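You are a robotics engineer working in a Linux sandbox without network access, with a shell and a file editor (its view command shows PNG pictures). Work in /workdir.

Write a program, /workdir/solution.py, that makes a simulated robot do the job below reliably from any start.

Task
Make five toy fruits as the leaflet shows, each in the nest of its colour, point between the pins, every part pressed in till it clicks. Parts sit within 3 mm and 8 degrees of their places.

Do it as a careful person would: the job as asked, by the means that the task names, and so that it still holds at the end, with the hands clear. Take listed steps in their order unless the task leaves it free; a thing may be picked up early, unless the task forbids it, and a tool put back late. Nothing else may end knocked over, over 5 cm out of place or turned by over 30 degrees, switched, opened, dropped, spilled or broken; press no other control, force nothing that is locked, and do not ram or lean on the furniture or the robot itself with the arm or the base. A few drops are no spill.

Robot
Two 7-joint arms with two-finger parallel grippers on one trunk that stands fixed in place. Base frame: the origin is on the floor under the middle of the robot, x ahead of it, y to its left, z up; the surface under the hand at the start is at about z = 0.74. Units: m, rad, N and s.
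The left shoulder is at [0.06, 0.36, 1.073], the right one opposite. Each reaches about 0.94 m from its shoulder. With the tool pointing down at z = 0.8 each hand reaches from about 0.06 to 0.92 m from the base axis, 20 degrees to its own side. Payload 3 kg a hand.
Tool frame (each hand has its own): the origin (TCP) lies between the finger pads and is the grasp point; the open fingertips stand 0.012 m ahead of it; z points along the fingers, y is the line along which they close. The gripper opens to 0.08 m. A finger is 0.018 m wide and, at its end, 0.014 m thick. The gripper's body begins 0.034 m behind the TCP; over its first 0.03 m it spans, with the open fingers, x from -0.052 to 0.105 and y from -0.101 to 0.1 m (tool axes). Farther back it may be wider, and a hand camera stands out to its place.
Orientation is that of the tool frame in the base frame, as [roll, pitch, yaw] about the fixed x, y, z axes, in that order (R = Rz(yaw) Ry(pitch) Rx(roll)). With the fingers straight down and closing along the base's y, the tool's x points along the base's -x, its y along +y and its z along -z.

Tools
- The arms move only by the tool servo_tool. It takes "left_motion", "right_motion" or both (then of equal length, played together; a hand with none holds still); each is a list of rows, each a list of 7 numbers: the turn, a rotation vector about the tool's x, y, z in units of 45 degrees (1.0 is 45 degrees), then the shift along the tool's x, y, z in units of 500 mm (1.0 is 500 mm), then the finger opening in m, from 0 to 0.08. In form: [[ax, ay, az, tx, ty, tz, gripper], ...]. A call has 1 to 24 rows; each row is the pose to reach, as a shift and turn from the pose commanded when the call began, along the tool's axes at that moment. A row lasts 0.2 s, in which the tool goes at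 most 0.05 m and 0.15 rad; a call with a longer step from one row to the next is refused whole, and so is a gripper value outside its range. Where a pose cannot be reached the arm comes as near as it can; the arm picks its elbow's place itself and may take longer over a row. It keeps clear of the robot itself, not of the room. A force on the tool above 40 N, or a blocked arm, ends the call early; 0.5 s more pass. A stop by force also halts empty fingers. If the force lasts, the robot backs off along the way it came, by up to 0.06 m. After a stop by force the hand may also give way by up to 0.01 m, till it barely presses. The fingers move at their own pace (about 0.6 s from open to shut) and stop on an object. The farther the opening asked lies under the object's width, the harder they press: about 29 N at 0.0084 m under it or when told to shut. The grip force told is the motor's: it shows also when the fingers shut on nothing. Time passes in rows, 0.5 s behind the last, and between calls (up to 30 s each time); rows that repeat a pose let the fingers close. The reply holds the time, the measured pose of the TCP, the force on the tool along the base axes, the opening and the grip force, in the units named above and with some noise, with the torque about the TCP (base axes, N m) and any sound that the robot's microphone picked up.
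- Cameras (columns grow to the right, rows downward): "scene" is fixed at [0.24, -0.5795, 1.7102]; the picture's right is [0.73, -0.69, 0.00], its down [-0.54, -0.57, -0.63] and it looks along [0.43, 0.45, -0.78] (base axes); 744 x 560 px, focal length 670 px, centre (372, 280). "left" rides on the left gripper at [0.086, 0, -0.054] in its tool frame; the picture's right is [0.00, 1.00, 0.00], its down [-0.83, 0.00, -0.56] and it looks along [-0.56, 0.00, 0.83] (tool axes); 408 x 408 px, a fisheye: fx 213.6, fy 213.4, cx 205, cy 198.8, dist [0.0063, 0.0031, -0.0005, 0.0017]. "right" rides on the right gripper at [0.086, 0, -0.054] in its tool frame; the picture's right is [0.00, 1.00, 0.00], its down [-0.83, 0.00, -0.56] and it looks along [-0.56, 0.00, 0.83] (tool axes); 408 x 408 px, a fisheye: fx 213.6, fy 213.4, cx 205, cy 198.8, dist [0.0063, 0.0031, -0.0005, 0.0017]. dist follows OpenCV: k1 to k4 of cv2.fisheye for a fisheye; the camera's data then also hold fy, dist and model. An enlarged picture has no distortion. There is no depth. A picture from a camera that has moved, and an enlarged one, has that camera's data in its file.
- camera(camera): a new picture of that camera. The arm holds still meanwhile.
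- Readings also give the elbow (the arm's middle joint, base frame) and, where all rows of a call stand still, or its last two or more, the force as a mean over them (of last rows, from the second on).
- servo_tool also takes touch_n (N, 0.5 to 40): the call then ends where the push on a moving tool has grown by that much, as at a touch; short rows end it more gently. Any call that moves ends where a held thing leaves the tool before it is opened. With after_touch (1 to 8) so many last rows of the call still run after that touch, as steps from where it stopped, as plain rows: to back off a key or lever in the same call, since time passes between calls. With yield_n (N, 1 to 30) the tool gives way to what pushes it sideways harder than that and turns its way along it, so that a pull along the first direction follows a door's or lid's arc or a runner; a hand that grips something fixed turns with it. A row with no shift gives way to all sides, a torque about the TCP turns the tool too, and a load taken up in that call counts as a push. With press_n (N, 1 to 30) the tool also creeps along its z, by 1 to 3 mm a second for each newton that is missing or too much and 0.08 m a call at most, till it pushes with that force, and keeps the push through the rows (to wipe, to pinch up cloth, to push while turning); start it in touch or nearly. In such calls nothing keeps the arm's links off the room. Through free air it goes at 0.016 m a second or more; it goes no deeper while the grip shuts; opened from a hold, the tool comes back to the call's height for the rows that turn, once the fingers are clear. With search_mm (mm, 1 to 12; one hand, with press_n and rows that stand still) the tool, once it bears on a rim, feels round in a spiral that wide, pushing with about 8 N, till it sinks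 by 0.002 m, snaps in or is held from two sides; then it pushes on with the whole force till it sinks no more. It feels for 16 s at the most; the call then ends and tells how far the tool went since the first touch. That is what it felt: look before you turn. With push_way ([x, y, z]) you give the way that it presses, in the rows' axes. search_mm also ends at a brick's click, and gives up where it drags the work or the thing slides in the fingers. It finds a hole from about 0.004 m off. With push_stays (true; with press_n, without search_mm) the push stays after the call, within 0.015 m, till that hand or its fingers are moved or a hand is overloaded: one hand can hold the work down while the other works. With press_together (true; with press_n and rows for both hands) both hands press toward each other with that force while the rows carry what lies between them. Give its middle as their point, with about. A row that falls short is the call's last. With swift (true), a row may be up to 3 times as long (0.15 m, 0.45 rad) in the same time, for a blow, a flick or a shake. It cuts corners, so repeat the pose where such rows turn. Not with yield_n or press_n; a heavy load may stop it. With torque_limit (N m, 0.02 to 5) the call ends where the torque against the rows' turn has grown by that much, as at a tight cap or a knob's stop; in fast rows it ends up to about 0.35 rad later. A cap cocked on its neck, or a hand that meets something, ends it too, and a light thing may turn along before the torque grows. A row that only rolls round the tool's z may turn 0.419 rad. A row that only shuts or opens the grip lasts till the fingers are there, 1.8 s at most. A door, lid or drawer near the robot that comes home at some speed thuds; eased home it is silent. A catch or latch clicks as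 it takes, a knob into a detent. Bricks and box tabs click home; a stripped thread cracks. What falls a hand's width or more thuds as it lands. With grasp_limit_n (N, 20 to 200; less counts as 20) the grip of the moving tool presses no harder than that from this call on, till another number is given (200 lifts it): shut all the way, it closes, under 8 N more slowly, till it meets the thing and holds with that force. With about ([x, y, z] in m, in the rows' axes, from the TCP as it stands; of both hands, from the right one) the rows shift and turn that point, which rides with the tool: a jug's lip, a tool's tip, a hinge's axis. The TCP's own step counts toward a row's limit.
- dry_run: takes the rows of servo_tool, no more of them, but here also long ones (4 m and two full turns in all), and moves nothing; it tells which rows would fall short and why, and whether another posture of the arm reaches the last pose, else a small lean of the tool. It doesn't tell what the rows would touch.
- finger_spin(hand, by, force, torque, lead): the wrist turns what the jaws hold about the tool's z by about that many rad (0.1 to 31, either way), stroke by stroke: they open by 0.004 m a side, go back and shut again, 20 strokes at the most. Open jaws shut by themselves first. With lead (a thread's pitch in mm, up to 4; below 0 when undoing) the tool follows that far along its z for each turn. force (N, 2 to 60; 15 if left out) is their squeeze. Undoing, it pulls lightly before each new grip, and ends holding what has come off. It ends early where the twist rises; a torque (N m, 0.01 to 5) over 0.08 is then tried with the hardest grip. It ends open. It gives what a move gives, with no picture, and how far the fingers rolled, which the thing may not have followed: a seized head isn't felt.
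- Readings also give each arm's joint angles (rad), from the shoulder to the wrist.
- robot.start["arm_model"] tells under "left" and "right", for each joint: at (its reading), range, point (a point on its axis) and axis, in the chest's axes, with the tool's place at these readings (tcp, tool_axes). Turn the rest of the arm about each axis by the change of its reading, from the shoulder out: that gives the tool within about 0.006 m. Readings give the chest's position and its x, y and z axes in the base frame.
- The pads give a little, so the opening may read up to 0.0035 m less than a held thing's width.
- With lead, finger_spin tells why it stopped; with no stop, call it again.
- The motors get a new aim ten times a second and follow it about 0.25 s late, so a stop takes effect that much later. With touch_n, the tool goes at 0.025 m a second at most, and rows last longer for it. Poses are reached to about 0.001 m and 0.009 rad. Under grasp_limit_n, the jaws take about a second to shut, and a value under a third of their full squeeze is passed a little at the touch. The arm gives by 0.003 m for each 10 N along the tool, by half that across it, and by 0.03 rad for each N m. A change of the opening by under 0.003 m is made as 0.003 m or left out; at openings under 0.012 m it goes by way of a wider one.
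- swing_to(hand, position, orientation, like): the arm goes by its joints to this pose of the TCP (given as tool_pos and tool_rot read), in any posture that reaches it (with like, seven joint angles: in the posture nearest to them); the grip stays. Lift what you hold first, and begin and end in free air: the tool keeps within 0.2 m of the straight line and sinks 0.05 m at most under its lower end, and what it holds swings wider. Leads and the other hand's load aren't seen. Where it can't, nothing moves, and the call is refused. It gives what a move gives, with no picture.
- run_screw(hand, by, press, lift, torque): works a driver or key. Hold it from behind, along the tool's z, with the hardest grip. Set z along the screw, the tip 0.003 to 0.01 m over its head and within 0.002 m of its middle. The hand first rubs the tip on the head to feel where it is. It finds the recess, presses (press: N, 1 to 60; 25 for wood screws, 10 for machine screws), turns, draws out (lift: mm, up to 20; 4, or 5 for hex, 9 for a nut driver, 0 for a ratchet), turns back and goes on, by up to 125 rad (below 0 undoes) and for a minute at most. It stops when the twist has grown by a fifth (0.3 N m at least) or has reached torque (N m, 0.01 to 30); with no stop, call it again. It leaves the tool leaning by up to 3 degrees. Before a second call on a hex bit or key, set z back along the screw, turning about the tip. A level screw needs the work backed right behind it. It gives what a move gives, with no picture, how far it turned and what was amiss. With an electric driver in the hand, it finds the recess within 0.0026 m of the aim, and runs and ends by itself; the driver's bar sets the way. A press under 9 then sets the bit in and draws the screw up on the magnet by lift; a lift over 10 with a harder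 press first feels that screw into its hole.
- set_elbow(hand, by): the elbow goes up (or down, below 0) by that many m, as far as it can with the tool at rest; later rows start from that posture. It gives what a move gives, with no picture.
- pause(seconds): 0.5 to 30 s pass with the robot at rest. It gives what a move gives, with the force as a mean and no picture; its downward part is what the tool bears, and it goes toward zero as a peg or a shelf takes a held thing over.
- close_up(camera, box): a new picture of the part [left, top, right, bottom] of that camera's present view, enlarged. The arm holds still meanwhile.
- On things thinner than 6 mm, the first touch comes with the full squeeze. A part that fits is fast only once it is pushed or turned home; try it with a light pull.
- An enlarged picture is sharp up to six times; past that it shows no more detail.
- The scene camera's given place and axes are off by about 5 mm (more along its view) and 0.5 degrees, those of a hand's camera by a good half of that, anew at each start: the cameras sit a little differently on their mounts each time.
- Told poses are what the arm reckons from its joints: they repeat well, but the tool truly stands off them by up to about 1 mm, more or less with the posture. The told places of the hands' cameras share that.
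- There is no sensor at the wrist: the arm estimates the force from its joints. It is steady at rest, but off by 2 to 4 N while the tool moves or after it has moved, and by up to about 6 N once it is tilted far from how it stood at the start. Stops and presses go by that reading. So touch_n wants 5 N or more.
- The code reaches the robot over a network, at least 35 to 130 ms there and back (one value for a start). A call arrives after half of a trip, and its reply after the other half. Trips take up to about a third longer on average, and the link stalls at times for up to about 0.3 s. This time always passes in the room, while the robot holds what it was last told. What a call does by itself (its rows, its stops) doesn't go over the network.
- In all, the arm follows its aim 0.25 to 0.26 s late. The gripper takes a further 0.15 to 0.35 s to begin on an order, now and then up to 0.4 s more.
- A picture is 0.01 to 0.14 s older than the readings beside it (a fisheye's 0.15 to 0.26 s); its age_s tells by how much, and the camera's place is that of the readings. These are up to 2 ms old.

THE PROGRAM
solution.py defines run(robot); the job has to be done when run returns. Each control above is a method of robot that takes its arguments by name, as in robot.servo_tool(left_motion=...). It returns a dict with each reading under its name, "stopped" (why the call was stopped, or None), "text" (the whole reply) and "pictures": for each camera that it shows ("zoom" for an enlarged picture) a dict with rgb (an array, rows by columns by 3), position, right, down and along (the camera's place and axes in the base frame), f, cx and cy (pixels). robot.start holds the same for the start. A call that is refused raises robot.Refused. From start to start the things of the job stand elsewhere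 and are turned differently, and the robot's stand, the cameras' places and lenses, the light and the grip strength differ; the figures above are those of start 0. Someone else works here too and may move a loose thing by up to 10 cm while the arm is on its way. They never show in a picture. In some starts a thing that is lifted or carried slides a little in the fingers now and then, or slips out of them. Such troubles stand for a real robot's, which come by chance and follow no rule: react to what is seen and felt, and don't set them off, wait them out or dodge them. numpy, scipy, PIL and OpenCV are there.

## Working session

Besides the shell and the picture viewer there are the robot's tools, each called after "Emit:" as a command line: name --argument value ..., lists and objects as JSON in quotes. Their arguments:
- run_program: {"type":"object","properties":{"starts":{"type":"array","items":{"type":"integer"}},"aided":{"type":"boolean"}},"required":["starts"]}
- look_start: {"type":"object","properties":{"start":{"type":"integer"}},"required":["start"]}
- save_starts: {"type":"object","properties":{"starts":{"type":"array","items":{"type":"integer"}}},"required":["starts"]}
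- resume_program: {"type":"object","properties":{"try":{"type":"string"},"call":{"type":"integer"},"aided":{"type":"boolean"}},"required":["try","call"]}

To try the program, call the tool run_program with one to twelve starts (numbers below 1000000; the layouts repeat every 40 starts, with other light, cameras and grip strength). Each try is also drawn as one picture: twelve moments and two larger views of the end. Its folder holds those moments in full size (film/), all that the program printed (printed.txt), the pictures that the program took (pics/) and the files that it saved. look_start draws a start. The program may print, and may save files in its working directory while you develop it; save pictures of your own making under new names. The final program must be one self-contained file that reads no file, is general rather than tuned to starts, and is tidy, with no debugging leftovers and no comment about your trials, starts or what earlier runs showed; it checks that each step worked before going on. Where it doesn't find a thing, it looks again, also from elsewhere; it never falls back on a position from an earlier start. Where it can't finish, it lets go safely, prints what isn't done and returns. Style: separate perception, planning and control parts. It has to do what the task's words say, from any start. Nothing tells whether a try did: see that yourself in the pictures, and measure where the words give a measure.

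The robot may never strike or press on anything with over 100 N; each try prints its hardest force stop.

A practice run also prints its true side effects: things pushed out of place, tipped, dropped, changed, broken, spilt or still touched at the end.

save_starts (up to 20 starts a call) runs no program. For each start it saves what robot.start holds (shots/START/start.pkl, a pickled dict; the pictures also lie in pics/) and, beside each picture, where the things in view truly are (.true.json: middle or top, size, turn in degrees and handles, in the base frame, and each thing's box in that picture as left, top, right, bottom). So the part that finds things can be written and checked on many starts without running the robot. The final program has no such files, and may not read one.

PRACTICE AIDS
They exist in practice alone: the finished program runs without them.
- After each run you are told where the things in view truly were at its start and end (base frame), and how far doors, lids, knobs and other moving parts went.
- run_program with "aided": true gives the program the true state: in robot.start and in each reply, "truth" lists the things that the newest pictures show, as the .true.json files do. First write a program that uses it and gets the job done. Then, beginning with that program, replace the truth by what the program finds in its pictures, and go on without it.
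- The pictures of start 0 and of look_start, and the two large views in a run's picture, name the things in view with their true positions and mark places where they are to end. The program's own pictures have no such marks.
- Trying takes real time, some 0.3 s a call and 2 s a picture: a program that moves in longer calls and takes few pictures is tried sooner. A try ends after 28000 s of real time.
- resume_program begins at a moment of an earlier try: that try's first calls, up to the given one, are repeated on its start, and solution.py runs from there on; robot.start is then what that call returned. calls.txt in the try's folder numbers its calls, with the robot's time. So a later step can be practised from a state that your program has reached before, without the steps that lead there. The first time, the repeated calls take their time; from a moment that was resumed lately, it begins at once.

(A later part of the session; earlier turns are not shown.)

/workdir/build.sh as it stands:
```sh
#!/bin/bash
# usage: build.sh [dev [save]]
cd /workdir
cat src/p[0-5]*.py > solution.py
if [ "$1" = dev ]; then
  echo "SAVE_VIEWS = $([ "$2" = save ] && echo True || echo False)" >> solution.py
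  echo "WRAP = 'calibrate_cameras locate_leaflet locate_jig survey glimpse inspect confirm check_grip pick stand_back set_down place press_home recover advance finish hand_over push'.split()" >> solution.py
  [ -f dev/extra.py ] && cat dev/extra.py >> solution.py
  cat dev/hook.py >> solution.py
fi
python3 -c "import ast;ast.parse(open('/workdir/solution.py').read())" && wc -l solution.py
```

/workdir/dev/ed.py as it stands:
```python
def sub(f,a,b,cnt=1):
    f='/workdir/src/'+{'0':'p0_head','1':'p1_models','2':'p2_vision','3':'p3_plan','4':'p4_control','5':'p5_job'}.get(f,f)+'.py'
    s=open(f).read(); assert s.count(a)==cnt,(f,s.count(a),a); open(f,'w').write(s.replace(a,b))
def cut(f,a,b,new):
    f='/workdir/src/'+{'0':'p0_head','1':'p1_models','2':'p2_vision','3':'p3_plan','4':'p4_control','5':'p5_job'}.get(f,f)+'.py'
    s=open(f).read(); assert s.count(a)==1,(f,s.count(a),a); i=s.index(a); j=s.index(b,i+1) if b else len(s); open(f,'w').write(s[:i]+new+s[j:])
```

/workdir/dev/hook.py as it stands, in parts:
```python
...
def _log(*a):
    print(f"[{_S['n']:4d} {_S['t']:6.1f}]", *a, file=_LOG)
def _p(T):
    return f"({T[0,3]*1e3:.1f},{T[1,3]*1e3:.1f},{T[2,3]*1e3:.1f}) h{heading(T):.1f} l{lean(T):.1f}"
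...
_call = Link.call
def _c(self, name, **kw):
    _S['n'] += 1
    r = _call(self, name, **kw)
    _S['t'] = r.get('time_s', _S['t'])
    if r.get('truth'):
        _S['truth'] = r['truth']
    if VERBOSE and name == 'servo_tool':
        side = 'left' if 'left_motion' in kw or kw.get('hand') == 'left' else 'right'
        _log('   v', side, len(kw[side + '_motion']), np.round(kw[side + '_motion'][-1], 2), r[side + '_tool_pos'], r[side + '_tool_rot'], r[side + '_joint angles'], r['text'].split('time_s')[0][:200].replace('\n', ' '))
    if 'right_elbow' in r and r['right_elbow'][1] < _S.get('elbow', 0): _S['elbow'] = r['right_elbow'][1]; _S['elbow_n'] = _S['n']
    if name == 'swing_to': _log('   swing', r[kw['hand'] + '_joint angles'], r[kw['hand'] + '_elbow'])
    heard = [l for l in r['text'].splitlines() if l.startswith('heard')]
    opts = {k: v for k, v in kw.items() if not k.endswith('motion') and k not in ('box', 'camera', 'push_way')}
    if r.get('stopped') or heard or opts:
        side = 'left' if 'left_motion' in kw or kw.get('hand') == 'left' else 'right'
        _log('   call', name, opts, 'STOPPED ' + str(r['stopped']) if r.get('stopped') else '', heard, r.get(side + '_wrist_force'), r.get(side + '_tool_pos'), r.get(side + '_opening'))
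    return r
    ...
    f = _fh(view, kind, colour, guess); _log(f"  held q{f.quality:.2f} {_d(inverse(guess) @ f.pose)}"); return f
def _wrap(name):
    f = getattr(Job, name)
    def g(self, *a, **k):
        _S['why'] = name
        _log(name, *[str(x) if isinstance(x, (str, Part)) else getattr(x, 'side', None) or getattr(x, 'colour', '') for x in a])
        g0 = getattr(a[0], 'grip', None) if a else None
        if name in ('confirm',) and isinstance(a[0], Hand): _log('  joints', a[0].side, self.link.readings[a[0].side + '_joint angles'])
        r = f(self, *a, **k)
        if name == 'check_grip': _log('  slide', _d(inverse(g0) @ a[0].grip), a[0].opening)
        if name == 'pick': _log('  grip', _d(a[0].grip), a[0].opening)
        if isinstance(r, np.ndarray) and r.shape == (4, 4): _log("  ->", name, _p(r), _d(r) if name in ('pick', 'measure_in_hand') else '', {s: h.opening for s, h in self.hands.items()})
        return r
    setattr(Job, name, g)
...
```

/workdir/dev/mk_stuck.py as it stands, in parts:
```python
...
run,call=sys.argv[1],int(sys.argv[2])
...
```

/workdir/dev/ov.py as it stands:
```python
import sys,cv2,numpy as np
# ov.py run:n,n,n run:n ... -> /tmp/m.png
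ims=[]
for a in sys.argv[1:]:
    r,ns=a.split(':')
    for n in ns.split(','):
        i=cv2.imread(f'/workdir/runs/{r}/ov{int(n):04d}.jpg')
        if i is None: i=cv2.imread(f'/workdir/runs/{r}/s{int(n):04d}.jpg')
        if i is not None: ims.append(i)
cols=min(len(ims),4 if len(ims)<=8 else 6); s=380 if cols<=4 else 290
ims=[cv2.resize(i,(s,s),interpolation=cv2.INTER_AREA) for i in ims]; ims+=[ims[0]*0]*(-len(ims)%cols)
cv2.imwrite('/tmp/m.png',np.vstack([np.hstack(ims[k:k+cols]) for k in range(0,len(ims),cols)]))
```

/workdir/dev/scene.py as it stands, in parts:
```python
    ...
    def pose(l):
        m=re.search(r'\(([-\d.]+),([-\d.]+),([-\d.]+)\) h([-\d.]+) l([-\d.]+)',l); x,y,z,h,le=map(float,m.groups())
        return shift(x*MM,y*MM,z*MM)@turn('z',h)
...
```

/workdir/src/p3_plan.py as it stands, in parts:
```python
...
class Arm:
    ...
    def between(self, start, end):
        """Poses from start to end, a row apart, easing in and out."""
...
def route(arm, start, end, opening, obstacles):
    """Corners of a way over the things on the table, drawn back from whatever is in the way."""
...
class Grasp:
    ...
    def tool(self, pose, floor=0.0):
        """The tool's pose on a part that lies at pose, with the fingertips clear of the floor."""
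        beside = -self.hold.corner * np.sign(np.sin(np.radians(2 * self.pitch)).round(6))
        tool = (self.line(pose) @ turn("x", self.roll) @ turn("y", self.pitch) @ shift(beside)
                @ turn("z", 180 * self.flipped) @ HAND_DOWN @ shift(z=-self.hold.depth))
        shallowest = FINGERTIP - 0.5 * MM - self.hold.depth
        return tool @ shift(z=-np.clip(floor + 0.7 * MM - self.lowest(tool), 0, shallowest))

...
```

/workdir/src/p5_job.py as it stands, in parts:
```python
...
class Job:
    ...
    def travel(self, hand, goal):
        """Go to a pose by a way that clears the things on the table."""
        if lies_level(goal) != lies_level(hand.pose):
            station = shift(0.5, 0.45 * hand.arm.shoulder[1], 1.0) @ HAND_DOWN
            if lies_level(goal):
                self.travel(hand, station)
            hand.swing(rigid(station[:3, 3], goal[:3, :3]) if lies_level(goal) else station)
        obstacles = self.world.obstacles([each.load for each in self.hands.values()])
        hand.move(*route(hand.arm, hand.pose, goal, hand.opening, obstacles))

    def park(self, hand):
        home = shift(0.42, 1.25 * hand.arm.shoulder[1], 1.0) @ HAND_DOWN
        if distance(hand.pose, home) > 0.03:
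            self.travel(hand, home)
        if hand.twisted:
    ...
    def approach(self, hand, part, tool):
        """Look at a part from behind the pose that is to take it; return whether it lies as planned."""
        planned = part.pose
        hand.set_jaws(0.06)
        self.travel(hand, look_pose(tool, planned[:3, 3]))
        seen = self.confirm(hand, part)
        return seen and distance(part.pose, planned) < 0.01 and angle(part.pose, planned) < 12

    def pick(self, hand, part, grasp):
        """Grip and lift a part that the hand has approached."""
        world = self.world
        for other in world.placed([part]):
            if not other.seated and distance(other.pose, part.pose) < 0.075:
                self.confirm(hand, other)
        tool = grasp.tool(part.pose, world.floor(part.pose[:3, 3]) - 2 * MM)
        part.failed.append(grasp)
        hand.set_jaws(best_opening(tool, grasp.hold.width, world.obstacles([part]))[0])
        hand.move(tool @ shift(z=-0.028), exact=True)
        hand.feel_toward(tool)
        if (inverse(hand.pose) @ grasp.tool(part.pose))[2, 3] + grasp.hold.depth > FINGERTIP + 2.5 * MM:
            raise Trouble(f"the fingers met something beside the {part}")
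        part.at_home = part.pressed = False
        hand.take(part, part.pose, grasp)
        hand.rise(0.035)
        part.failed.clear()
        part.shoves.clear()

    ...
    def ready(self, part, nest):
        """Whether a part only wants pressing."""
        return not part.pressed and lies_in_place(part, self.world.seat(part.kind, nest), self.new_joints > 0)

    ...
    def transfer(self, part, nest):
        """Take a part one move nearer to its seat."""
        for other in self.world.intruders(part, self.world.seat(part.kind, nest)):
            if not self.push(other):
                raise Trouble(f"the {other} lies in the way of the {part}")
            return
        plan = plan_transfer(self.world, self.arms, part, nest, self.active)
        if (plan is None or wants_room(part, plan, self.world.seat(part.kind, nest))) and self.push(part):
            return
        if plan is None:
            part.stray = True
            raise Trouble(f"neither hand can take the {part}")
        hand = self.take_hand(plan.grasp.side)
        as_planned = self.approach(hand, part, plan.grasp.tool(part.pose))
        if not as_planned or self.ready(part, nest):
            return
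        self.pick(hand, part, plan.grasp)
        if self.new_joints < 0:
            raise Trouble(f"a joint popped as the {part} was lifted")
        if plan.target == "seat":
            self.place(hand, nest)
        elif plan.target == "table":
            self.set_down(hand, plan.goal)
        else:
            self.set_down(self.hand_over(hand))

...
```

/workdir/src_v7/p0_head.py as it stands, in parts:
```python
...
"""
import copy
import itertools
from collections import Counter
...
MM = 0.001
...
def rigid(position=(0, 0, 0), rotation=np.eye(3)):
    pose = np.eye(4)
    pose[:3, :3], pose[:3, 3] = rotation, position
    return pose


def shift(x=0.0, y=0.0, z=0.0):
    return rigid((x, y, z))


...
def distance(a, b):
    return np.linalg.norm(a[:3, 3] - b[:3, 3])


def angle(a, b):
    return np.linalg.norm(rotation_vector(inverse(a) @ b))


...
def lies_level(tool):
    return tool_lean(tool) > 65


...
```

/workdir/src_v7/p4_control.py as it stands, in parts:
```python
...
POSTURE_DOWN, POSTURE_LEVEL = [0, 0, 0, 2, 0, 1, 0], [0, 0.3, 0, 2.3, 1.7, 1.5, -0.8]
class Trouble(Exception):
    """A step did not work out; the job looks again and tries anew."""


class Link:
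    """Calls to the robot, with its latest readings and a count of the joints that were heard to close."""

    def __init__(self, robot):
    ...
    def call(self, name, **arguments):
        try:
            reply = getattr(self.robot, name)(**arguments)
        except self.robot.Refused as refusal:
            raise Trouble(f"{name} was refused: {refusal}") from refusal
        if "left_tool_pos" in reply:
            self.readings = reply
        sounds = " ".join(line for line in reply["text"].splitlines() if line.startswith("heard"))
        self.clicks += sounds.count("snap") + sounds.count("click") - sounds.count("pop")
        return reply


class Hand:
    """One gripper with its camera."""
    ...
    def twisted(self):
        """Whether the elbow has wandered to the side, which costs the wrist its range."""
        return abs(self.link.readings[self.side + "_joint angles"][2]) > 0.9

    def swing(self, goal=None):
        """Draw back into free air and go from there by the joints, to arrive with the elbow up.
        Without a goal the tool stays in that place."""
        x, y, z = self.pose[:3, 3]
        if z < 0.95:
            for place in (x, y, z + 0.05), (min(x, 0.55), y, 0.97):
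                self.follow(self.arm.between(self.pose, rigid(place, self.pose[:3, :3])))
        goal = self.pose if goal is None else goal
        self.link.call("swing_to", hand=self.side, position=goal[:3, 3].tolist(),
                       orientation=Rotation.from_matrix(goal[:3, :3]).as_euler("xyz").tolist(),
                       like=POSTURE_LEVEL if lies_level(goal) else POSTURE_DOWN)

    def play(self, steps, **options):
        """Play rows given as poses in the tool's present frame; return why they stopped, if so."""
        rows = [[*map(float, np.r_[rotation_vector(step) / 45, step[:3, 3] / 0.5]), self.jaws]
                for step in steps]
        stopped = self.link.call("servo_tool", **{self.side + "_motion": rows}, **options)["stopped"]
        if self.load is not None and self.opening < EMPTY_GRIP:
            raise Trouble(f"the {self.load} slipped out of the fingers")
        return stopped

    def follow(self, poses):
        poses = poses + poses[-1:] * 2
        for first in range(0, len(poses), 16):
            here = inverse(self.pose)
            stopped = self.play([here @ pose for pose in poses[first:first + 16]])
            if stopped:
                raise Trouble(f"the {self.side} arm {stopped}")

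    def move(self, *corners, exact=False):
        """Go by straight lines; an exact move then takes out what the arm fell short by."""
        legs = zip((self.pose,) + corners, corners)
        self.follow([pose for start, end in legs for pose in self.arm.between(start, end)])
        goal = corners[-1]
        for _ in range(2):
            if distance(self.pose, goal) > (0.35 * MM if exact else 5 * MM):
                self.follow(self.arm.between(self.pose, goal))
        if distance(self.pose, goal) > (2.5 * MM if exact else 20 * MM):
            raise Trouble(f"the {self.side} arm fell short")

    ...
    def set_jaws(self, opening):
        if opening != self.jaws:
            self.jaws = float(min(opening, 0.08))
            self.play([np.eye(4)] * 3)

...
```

```bash
cd /workdir && cp -r src src_v8 && cat dev/ed.py && cat > dev/e15.py <<'EOF'
from ed import *
sub('4', '''    """A step did not work out; the job looks again and tries anew."""
''', '''    """A step did not work out; the job looks again and tries anew."""


class OutOfReach(Trouble):
    """An arm could not get to a pose from its present posture."""
''')
sub('4', '''raise Trouble(f"{name} was refused''', '''raise OutOfReach(f"{name} was refused''')
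sub('4', '''        """Whether the elbow has wandered to the side, which costs the wrist its range."""
        return abs(self.link.readings[self.side + "_joint angles"][2]) > 0.9
''', '''        """Whether the elbow has wandered aside or the wrist has turned over, which costs it its range."""
        _, _, upper_arm, _, forearm, _, _ = self.link.readings[self.side + "_joint angles"]
        return abs(upper_arm) > 0.9 or (abs(forearm) > 2 and not lies_level(self.pose))
''')
cut('4', '''    def swing(self, goal=None):''', '''    def play(self''', '''    def swing(self, goal=None):
        """Draw back into free air and go from there by the joints, to arrive with the elbow up at a
        pose or somewhat above it. Without a goal the tool stays in that place."""
        x, y, z = self.pose[:3, 3]
        if z < 0.95:
            for place in (x, y, z + 0.05), (min(x, 0.55), y, 0.97):
                self.follow(self.arm.between(self.pose, rigid(place, self.pose[:3, :3])))
        goal = self.pose if goal is None else goal
        for lift in (0, 0.06, 0.12):
            with contextlib.suppress(OutOfReach):
                self.link.call("swing_to", hand=self.side, position=(shift(z=lift) @ goal)[:3, 3].tolist(),
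                               orientation=Rotation.from_matrix(goal[:3, :3]).as_euler("xyz").tolist(),
                               like=POSTURE_LEVEL if lies_level(goal) else POSTURE_DOWN)
                return
        raise Trouble(f"the {self.side} arm found no way to swing")

''')
sub('4', '''        if distance(self.pose, goal) > (2.5 * MM if exact else 20 * MM):
            raise Trouble(f"the {self.side} arm fell short")''', '''        if distance(self.pose, goal) > (2.5 * MM if exact else 20 * MM) or angle(self.pose, goal) > 5:
            raise OutOfReach(f"the {self.side} arm fell short")''')
sub('0', '''import copy
''', '''import contextlib
import copy
''')
sub('5', '''        """Go to a pose by a way that clears the things on the table."""
''', '''        """Go to a pose by a way that clears the things on the table. The arm goes by its joints to
        lie level or point down again, and where it cannot follow the way."""
''')
sub('5', '''        hand.move(*route(hand.arm, hand.pose, goal, hand.opening, obstacles))
''', '''        try:
            hand.move(*route(hand.arm, hand.pose, goal, hand.opening, obstacles))
        except OutOfReach:
            hand.swing(rigid((min(goal[0, 3], 0.55), goal[1, 3], 1.0), goal[:3, :3]))
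            hand.move(*route(hand.arm, hand.pose, goal, hand.opening, obstacles))
''')
sub('5', '''        as_planned = self.approach(hand, part, plan.grasp.tool(part.pose))
        if not as_planned or self.ready(part, nest):
            return
''', '''        part.failed.append(plan.grasp)
        as_planned = self.approach(hand, part, plan.grasp.tool(part.pose))
        if not as_planned or self.ready(part, nest):
            part.failed.pop()
            return
''')
sub('5', '''        part.failed.append(grasp)
        hand.set_jaws(best''', '''        hand.set_jaws(best''')
EOF
cd dev && python3 e15.py && cd .. && python3 - <<'EOF'
import re
s=open('/workdir/dev/hook.py').read()
s=s.replace("""    r = _call(self, name, **kw)
""","""    try:
        r = _call(self, name, **kw)
    except Trouble as t:
        _log('   REFUSED', t); raise
""")
s=s.replace("def _wrap(name):","""_sw = Hand.swing
def _s(self, goal=None):
    _log('  SWING', self.side, _p(self.pose), self.link.readings[self.side + '_joint angles'], '->', goal is not None and _p(goal)); return _sw(self, goal)
Hand.swing = _s
def _wrap(name):""")
open('/workdir/dev/hook.py','w').write(s)
EOF
python3 dev/mk_stuck.py 048_start47 440; ./build.sh dev; cat dev/x_head.py dev/x_drop.py
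```

```text
def sub(f,a,b,cnt=1):
    f='/workdir/src/'+{'0':'p0_head','1':'p1_models','2':'p2_vision','3':'p3_plan','4':'p4_control','5':'p5_job'}.get(f,f)+'.py'
    s=open(f).read(); assert s.count(a)==cnt,(f,s.count(a),a); open(f,'w').write(s.replace(a,b))
def cut(f,a,b,new):
    f='/workdir/src/'+{'0':'p0_head','1':'p1_models','2':'p2_vision','3':'p3_plan','4':'p4_control','5':'p5_job'}.get(f,f)+'.py'
    s=open(f).read(); assert s.count(a)==1,(f,s.count(a),a); i=s.index(a); j=s.index(b,i+1) if b else len(s); open(f,'w').write(s[:i]+new+s[j:])
[[3.2, 1.9, 2.8, 0.1, -0.2, -0.2], [-0.1, 0.6, 3.9, -0.0, -0.1, 0.0]] ('579.3', '-234.4', '751.6', '-0.1') green right 5
2146 solution.py

import pickle
class Proxy:
    def __init__(self, robot, number):
        self._r = robot
        self.start = dict(pickle.load(open(f'/workdir/shots/{number}/start.pkl', 'rb')))
        self.start.update({k: v for k, v in robot.start.items() if k not in ('pictures',)})
        if 'left_tool_pos' not in robot.start:
            self.start.update({k: v for k, v in robot.pause(seconds=0.5).items() if k != 'pictures'})
    def __getattr__(self, name):
        return getattr(self._r, name)
def snap(hand, name, point=None, radius=0.035):
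    v = hand.look(transform(hand.pose, np.array([0, 0, 0.008])) if point is None else point, radius)
    im = np.clip(255 * (v.image / 255) ** 0.7, 0, 255).astype(np.uint8)
    cv2.putText(im, f'{name} {hand.opening*1e3:.1f}', (2, 30), 0, 0.6, (255, 0, 0), 2)
    cv2.imwrite(f's{_S["n"]:04d}.jpg', im[..., ::-1])
    return v
def setup(robot, layout, ML, MR):
    job = Job(Proxy(robot, layout)); w = job.world
    job.hands['left'].mount = CAMERA_MOUNT @ twist(np.array(ML))
    job.hands['right'].mount = CAMERA_MOUNT @ twist(np.array(MR))
    return job, w


# ---- experiment: every part is let go once, at a random row of its first carry ----
import os
_rng = np.random.default_rng()
_dropped = set()
DROP_KINDS = globals().get('DROP_KINDS', ('back', 'sprig', 'face'))
_play = Hand.play
def _play2(self, steps, **options):
    part = self.load
    moving = [k for k, s in enumerate(steps) if k == 0 or distance(s, steps[k - 1]) > 0.002]
    if part is not None and not options and id(part) not in _dropped and part.kind in DROP_KINDS and distance(steps[-1], np.eye(4)) > 0.008:
        hits = [k for k in moving if _rng.random() < 0.05]
        if hits:
            k = hits[0]; _dropped.add(id(part))
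            steps = steps[:k + 4]; steps += steps[-1:] * (k + 4 - len(steps))
            rows = [[*map(float, np.r_[rotation_vector(s) / 45, s[:3, 3] / 0.5]), 0.0 if i < k - 1 else float(self.opening + 0.012)] for i, s in enumerate(steps)]
            self.link.call("servo_tool", **{self.side + "_motion": rows})
            self.link.call("pause", seconds=0.5)
            _log('DROP', str(part), _p(self.pose))
            return _play(self, [np.eye(4)] * 3)
    return _play(self, steps, **options)
Hand.play = _play2
```

Emit:
resume_program --try "048_start47" --call 440 --aided true

```text
start 47: the program ran to its end; ended at 836 s after 100 calls; force stops 0; side effects: none; picture: runs/078_start47/film.png
truly, at the start (base frame, m): orange back shell middle [0.506, 0.132, 0.752], turned -79.0 degrees; dark leaf sprig middle [0.779, -0.048, 0.758], turned -93.0 degrees; orange face shell middle [0.632, -0.484, 0.768], turned -130.0 degrees; yellow back shell middle [0.607, 0.039, 0.752], turned -119.0 degrees; dark leaf sprig middle [0.771, -0.108, 0.758], turned -104.0 degrees; yellow face shell middle [0.683, -0.531, 0.768], turned -75.0 degrees; red back shell middle [0.496, 0.072, 0.752], turned -34.0 degrees; dark leaf sprig middle [0.763, -0.171, 0.758], turned -95.0 degrees; red face shell middle [0.573, -0.459, 0.768], turned -100.0 degrees; purple back shell middle [0.611, 0.104, 0.752], turned 56.0 degrees; dark leaf sprig middle [0.755, -0.233, 0.758], turned -89.0 degrees; purple face shell middle [0.561, -0.526, 0.768], turned -160.0 degrees; green back shell middle [0.554, 0.083, 0.752], turned -164.0 degrees; dark leaf sprig middle [0.747, -0.293, 0.758], turned -100.0 degrees; green face shell middle [0.622, -0.546, 0.768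], turned -95.0 degrees; small steel tray middle [0.552, 0.087, 0.747], turned -14.0 degrees
truly, at the end (base frame, m): orange back shell middle [0.628, -0.11, 0.762], turned -89.0 degrees; dark leaf sprig middle [0.605, -0.11, 0.771], turned -91.0 degrees; orange face shell middle [0.628, -0.11, 0.78], turned -87.0 degrees; yellow back shell middle [0.628, -0.172, 0.762], turned -90.0 degrees; dark leaf sprig middle [0.605, -0.172, 0.771], turned -90.0 degrees; yellow face shell middle [0.683, -0.531, 0.768], turned -75.0 degrees; red back shell middle [0.628, -0.234, 0.762], turned -88.0 degrees; dark leaf sprig middle [0.605, -0.235, 0.771], turned -89.0 degrees; red face shell middle [0.573, -0.459, 0.768], turned -100.0 degrees; purple back shell middle [0.628, -0.296, 0.762], turned -93.0 degrees; dark leaf sprig middle [0.605, -0.295, 0.771], turned -92.0 degrees; purple face shell middle [0.561, -0.526, 0.768], turned -160.0 degrees; green back shell middle [0.628, -0.358, 0.762], turned -92.0 degrees; dark leaf sprig middle [0.605, -0.358, 0.771], turned -92.0 degrees; green face shell middle [0.622, -0.546, 0.768], turned -95.0 degrees; peg board middle [0.618, -0.509, 0.756], turned -110.0 degrees
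the fingers missed the sprig
seated True
calls 100 time 835.8 elbow -0.356 66
```

```bash
cd /workdir && cut -c1-230 runs/078_start47/log.txt | head -90
```

```text
[   0    0.0] stand_back right sprig 
[   2  637.2] confirm right sprig
[   2  637.2]   joints right [0.037, 0.422, -0.031, 2.182, 0.003, 0.599, 0.019]
[   3  637.2]   find1 sprig leaf q0.00 (603.6,-358.4,770.6) h-0.1 l0.0 ERR [-12.   12.6 -52.4] yaw -6.1 [dark leaf sprig] 0.0s
[   3  637.2] advance sprig green
[   5  640.6] hand_over right
[   7  645.6]   SWING right (500.7,-161.8,1001.0) h179.9 l179.5 [0.276, -0.098, 0.145, 2.375, 0.021, 0.871, 0.407] -> (500.0,-162.0,1000.0) h-177.5 l89.8
[   8  648.8]    swing [0.103, 0.199, -0.133, 2.421, 1.525, 1.634, -0.974] [0.203, -0.3557, 1.367]
[   8  648.8]    call swing_to {'hand': 'right', 'position': [0.5, -0.162, 1.0], 'orientation': [1.5673634200440936, -0.07846490997444433, -3.097824671655792], 'like': [0, 0.3, 0, 2.3, 1.7, 1.5, -0.8]}  [] [-2.1, 0.7, -1.3] [0.500
[  10  654.4]   SWING left (500.0,161.4,1000.5) h-179.9 l179.8 [0.197, -0.105, 0.225, 2.384, 0.035, 0.857, 0.4] -> (500.0,162.0,1000.0) h0.0 l89.8
[  11  657.2]    swing [-0.047, 0.194, 0.023, 2.424, 1.508, 1.602, 0.602] [0.2011, 0.3648, 1.3669]
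[  11  657.2]    call swing_to {'hand': 'left', 'position': [0.5, 0.162, 1.0], 'orientation': [1.527163095495038, -1.4922565104551522, 4.440892098500626e-16], 'like': [0, 0.3, 0, 2.3, 1.7, 1.5, -0.8]}  [] [1.6, -0.4, -0.6] [0.5002
[  13  659.1]   find1 sprig leaf q0.26 (477.8,0.5,919.2) h-2.5 l89.8 ERR [ 1.2 -1.5 -0.8] yaw -168.5 [dark leaf sprig] 0.1s
[  13  659.1]   find1 sprig leaf q0.56 (477.0,1.1,920.4) h9.8 l96.9 ERR [ 0.5 -1.   0.4] yaw -156.2 [dark leaf sprig] 0.4s
[  13  659.1]   held q0.56 d[-2.   0.5 -1.2] r[ 6.9 12.8  7.5]
[  18  669.8]    call servo_tool {'touch_n': 7}  [] [2.6, 0.7, 0.1] [0.4804, 0.0037, 0.9197] 0.034
[  21  678.1]    call servo_tool {'touch_n': 20}  [] [-0.5, 0.2, 0.2] [0.4678, -0.003, 0.9205] 0.0799
[  22  682.7]    call servo_tool {'touch_n': 15}  [] [-0.6, 0.9, -0.6] [0.4602, -0.0269, 0.9215] 0.0799
[  23  684.3] hand_over left
[  27  689.0]   find1 sprig leaf q0.00 (479.5,-0.4,920.4) h-0.3 l90.4 ERR [ -4.1 -11.4  -5.6] yaw 38.7 [dark leaf sprig] 0.0s
[  27  689.0]   find1 sprig leaf q0.00 (479.5,-0.4,920.4) h-0.3 l90.4 ERR [ -4.1 -11.4  -5.6] yaw 38.7 [dark leaf sprig] 0.0s
[  27  689.0]   held q0.00 d[0. 0. 0.] r[0. 0. 0.]
[  32  698.8]    call servo_tool {'touch_n': 7}  [] [-2.2, -2.1, 0.4] [0.4698, -0.004, 0.9215] 0.0518
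[  34  706.4] PRINT the fingers missed the sprig
[  34  706.4] recover
[  35  708.5]    call pause {'seconds': 1.5}  [] [-1.9, -1.6, 0.7] [0.4698, -0.0041, 0.9212] 0.0467
[  36  713.0]    call servo_tool {'touch_n': 15}  [] [0.9, 1.5, -0.8] [0.47, -0.0438, 0.921] 0.0467
[  36  713.0] set_down left
[  36  713.0]   SWING right (470.0,-43.8,921.0) h179.8 l89.7 [0.258, 0.368, 0.021, 2.435, 1.836, 1.477, -1.211] -> (500.0,-162.0,1000.0) h180.0 l180.0
[  39  718.8]    swing [0.045, -0.11, 0.374, 2.386, 0.054, 0.857, 0.386] [0.1002, -0.3279, 1.3959]
[  39  718.8]    call swing_to {'hand': 'right', 'position': [0.5, -0.162, 1.0], 'orientation': [3.141592653589793, 2.220446049250313e-16, 3.141592653589793], 'like': [0, 0, 0, 2, 0, 1, 0]}  [] [-1.3, 0.5, -1.4] [0.5001, -0.1616, 
[  40  721.8]   SWING left (480.9,3.6,920.5) h-16.8 l90.7 [0.192, 0.412, 0.176, 2.353, 1.868, 1.37, 0.382] -> (500.0,162.0,1000.0) h180.0 l180.0
[  43  727.7]    swing [0.047, -0.11, 0.372, 2.386, 0.054, 0.86, 0.386] [0.1, 0.328, 1.396]
[  43  727.7]    call swing_to {'hand': 'left', 'position': [0.5, 0.162, 1.0], 'orientation': [3.141592653589793, 2.220446049250313e-16, 3.141592653589793], 'like': [0, 0, 0, 2, 0, 1, 0]}  [] [-1.3, 1.3, -0.3] [0.4999, 0.1624, 1.0
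[  45  734.6]    call servo_tool {'touch_n': 6} STOPPED stopped in row 12 (left hand): the force on the tool changed by as much as was asked; the commanded pose now lies on the row's line, as far along as the tool got [] [-0.9, 1.
[  46  736.2] stand_back left sprig 
[  48  739.5] confirm left sprig
[  48  739.5]   joints left [0.763, 0.525, -0.007, 2.115, -0.007, 0.497, 1.812]
[  49  739.5]   find1 sprig leaf q0.24 (459.3,-42.8,731.2) h-21.6 l178.9 ERR [ -5.3  -7.5 -10.8] yaw -176.6 [dark leaf sprig] 0.2s
[  49  739.5] advance sprig green
[  51  743.4] inspect sprig 
[  62  764.0]   find3 sprig leaf q0.81 (463.6,-35.2,742.1) h155.3 l5.4 ERR [ 0.2 -0.4  0.1] yaw 0.3 [dark leaf sprig] 2.8s
[  62  764.0] PLAN sprig at (463.6,-35.2,742.1) h155.3 l5.4: right EDGE_HOLD az0 p-10  -> seat cost 27 risk 15 0.3s
[  68  785.5] confirm right sprig
[  68  785.5]   joints right [0.475, 0.476, 0.133, 2.187, 0.281, 0.639, -2.347]
[  69  785.5]   find1 sprig leaf q0.76 (462.6,-35.3,742.2) h154.5 l6.2 ERR [-0.9 -0.6  0.1] yaw -0.5 [dark leaf sprig] 0.3s
[  69  785.5] pick right sprig right
[  74  795.6]    call servo_tool {'touch_n': 7}  [] [-0.9, -1.2, 5.4] [0.465, -0.036, 0.7542] 0.0424
[  76  798.5]   grip d[ 0.9  0.5 12.2] r[  -0.2 -170.2   -0.4] 0.0365
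[  76  798.5] place right green
[  80  807.3]   seat green q0.94 (623.6,-358.5,769.6) h-0.1 l0.0 -> (624.2,-358.0,769.6) h-1.5 l0.0 ERR [-0.2 -0.1  7.6] yaw 0.5 [green back shell]
[  80  807.3] check_grip right
[  81  807.3]   find1 sprig leaf q0.44 (615.5,-358.1,816.1) h0.0 l0.1 ERR [-1.1  0.9 -0.9] yaw 1.0 [dark leaf sprig] 0.1s
[  81  807.3]   find1 sprig leaf q0.90 (614.7,-358.9,816.7) h-1.9 l4.9 ERR [-1.9  0.1 -0.3] yaw -0.9 [dark leaf sprig] 0.1s
[  81  807.3]   held q0.90 d[-0.6 -0.6  1.8] r[ 4.9  1.1 -2. ]
[  81  807.3]   slide d[-0.6 -0.6  1.8] r[ 4.9  1.1 -2. ] 0.0365
[  83  813.8]    call servo_tool {'touch_n': 8}  [] [-0.6, -0.4, 0.9] [0.6034, -0.3573, 0.7864] 0.0365
[  88  820.1] stand_back right sprig 
[  90  822.9] confirm right sprig
[  90  822.9]   joints right [0.7, 0.452, -0.583, 2.37, 0.59, 0.246, -0.401]
[  91  822.9]   find1 sprig leaf q0.85 (603.9,-357.7,771.5) h-1.7 l0.9 ERR [-0.7  0.4 -0.5] yaw 0.3 [dark leaf sprig] 0.2s
[  91  822.9] advance sprig green
[  91  822.9] press_home sprig green
[  92  824.8] confirm right sprig
[  92  824.8]   joints right [0.67, 0.503, -0.635, 2.211, 0.55, 0.585, -0.361]
[  93  824.8]   find1 sprig leaf q0.89 (603.5,-357.6,771.8) h-2.0 l1.0 ERR [-1.1  0.4 -0.2] yaw 0.0 [dark leaf sprig] 0.2s
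[  98  833.2]    call servo_tool {'press_n': 16}  ['heard: snap'] [-5.5, 1.4, 16.9] [0.6085, -0.3574, 0.7853] 0.0
[ 100  835.8] PRINT seated True
[ 100  835.8] END cpu 9.157143273
```

```bash
cd /workdir && python3 dev/ov.py 078_start47:13,27,49
```

```text
(no output)
```

View /tmp/m.png

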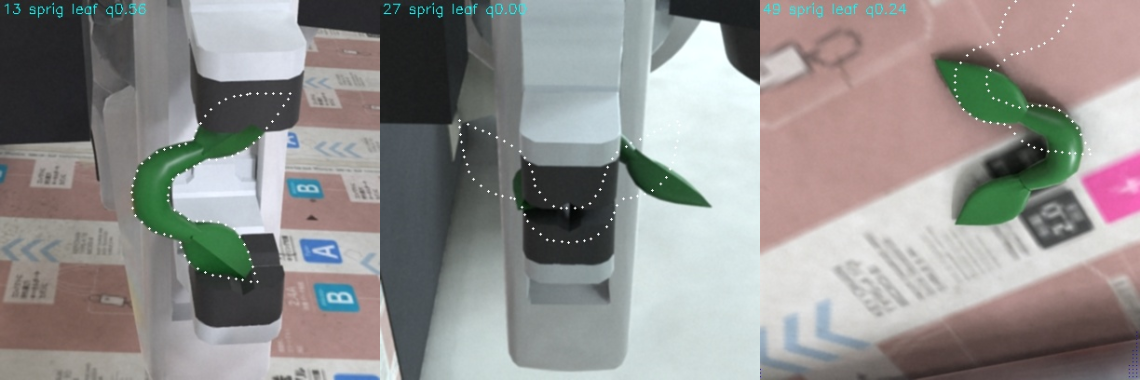

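```bash
cd /workdir && (echo "DROP_KINDS = ('back', 'face'); QUIET = True"; cat dev/x_drop.py) > dev/extra.py && ./build.sh dev && cat dev/sm.py dev/dr.py
```

```text
2124 solution.py
"""summary of runs: python3 dev/sm.py 028"""
import sys,re,glob,ast
import numpy as np
for d in sorted(sum((glob.glob(f'/workdir/runs/{p}*') for p in sys.argv[1:]),[])):
    try: L=open(d+'/log.txt').read().splitlines()
    except Exception: continue
    j3=[abs(ast.literal_eval(l[l.rindex('['):])[2]) for l in L if '  joints' in l]
    snaps=sum(l.count('heard: snap') for l in L)
    print(d.split('/')[-1], 'snaps',snaps,'plans',sum('PLAN' in l for l in L),'inspect',sum('] inspect' in l for l in L),'glimpse',sum('] glimpse' in l for l in L),'swing',sum('swing_to' in l for l in L),'j3max',max(j3,default=0), L[-1][:60])
    for l in L:
        if ('PRINT' in l and 'All five' not in l) or 'Traceback' in l or 'Error' in l or ('heard' in l and 'snap' not in l) or ('STOPPED' in l and 'as much as was asked' not in l):
            print('    ',re.sub(r'\s+',' ',l)[:190])
"""episodes after drops: python3 dev/dr.py 069 [min moves]"""
import re,glob,sys,collections
least=int(sys.argv[2]) if len(sys.argv)>2 else 4
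tot=collections.Counter(); holds=collections.defaultdict(collections.Counter)
for f in sorted(glob.glob(f'/workdir/runs/{sys.argv[1]}_*/log.txt')):
    L=open(f).read().splitlines(); ep=None; eps=[]
    for i,l in enumerate(L):
        if ('] DROP' in l or ('PRINT Trouble' in l and re.search('left the tool|slipped',l) and ep is None)):
            if ep is not None: ep['end']='??'
            ep=dict(n=int(l[1:5]),ev=[],end='FAIL'); eps.append(ep)
        elif ep is not None:
            m=re.search(r'PLAN (.*) at \(([-\d.]+),([-\d.]+),([-\d.]+)\) h([-\d.]+) l([-\d.]+): (?:None|(\w+) (\w+) az([-\d.]+) p(-?\d+) F? -> (\w+).* cost (\d+))',l)
            if m:
                j=i+1
                while j<len(L) and '] advance' not in L[j]: j+=1
                seg='\n'.join(L[i:j]); t=re.search(r'Trouble:? (.*)',seg)
                res='push' if re.search('STROKE [lr]',seg) else '-' if '] pick' not in seg else 'ok' if not t or 'DROP' in seg else 'met' if 'met some' in t[1] else 'miss' if 'missed' in t[1] else 'slip' if re.search('slipped|left the tool',t[1]) else 'shift' if 'shifted' in t[1] else t[1][:25]
                if 'passed its limit' in seg: res+='!'
                ep['ev'].append(f"{l[1:5].strip()}:z{float(m[4])-740:.0f}/l{float(m[6]):.0f} {(m[8] or 'None')[:4]}{m[10] or ''}>{(m[11] or '')[:1]}({m[12]}) {res}")
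                if res not in('-','push'): holds[(m[8],m[11],'up' if float(m[6])<90 else 'down')][res]+=1
            elif 'not found' in l: ep['ev'].append(l[1:5].strip()+':NOTFOUND')
            elif "heard: snap" in l: ep['end']='ok'; ep=None
    for e in eps:
        tot[e['end']]+=1; tot['moves']+=len(e['ev'])
        if len(e['ev'])>=least or e['end']!='ok': print(f.split('/')[-2][4:],e['n'],e['end'],len(e['ev']),' | '.join(e['ev'][:int(sys.argv[3]) if len(sys.argv)>3 else 8]))
print(dict(tot))
for k in sorted(holds,key=str): print(k,dict(holds[k]))
```

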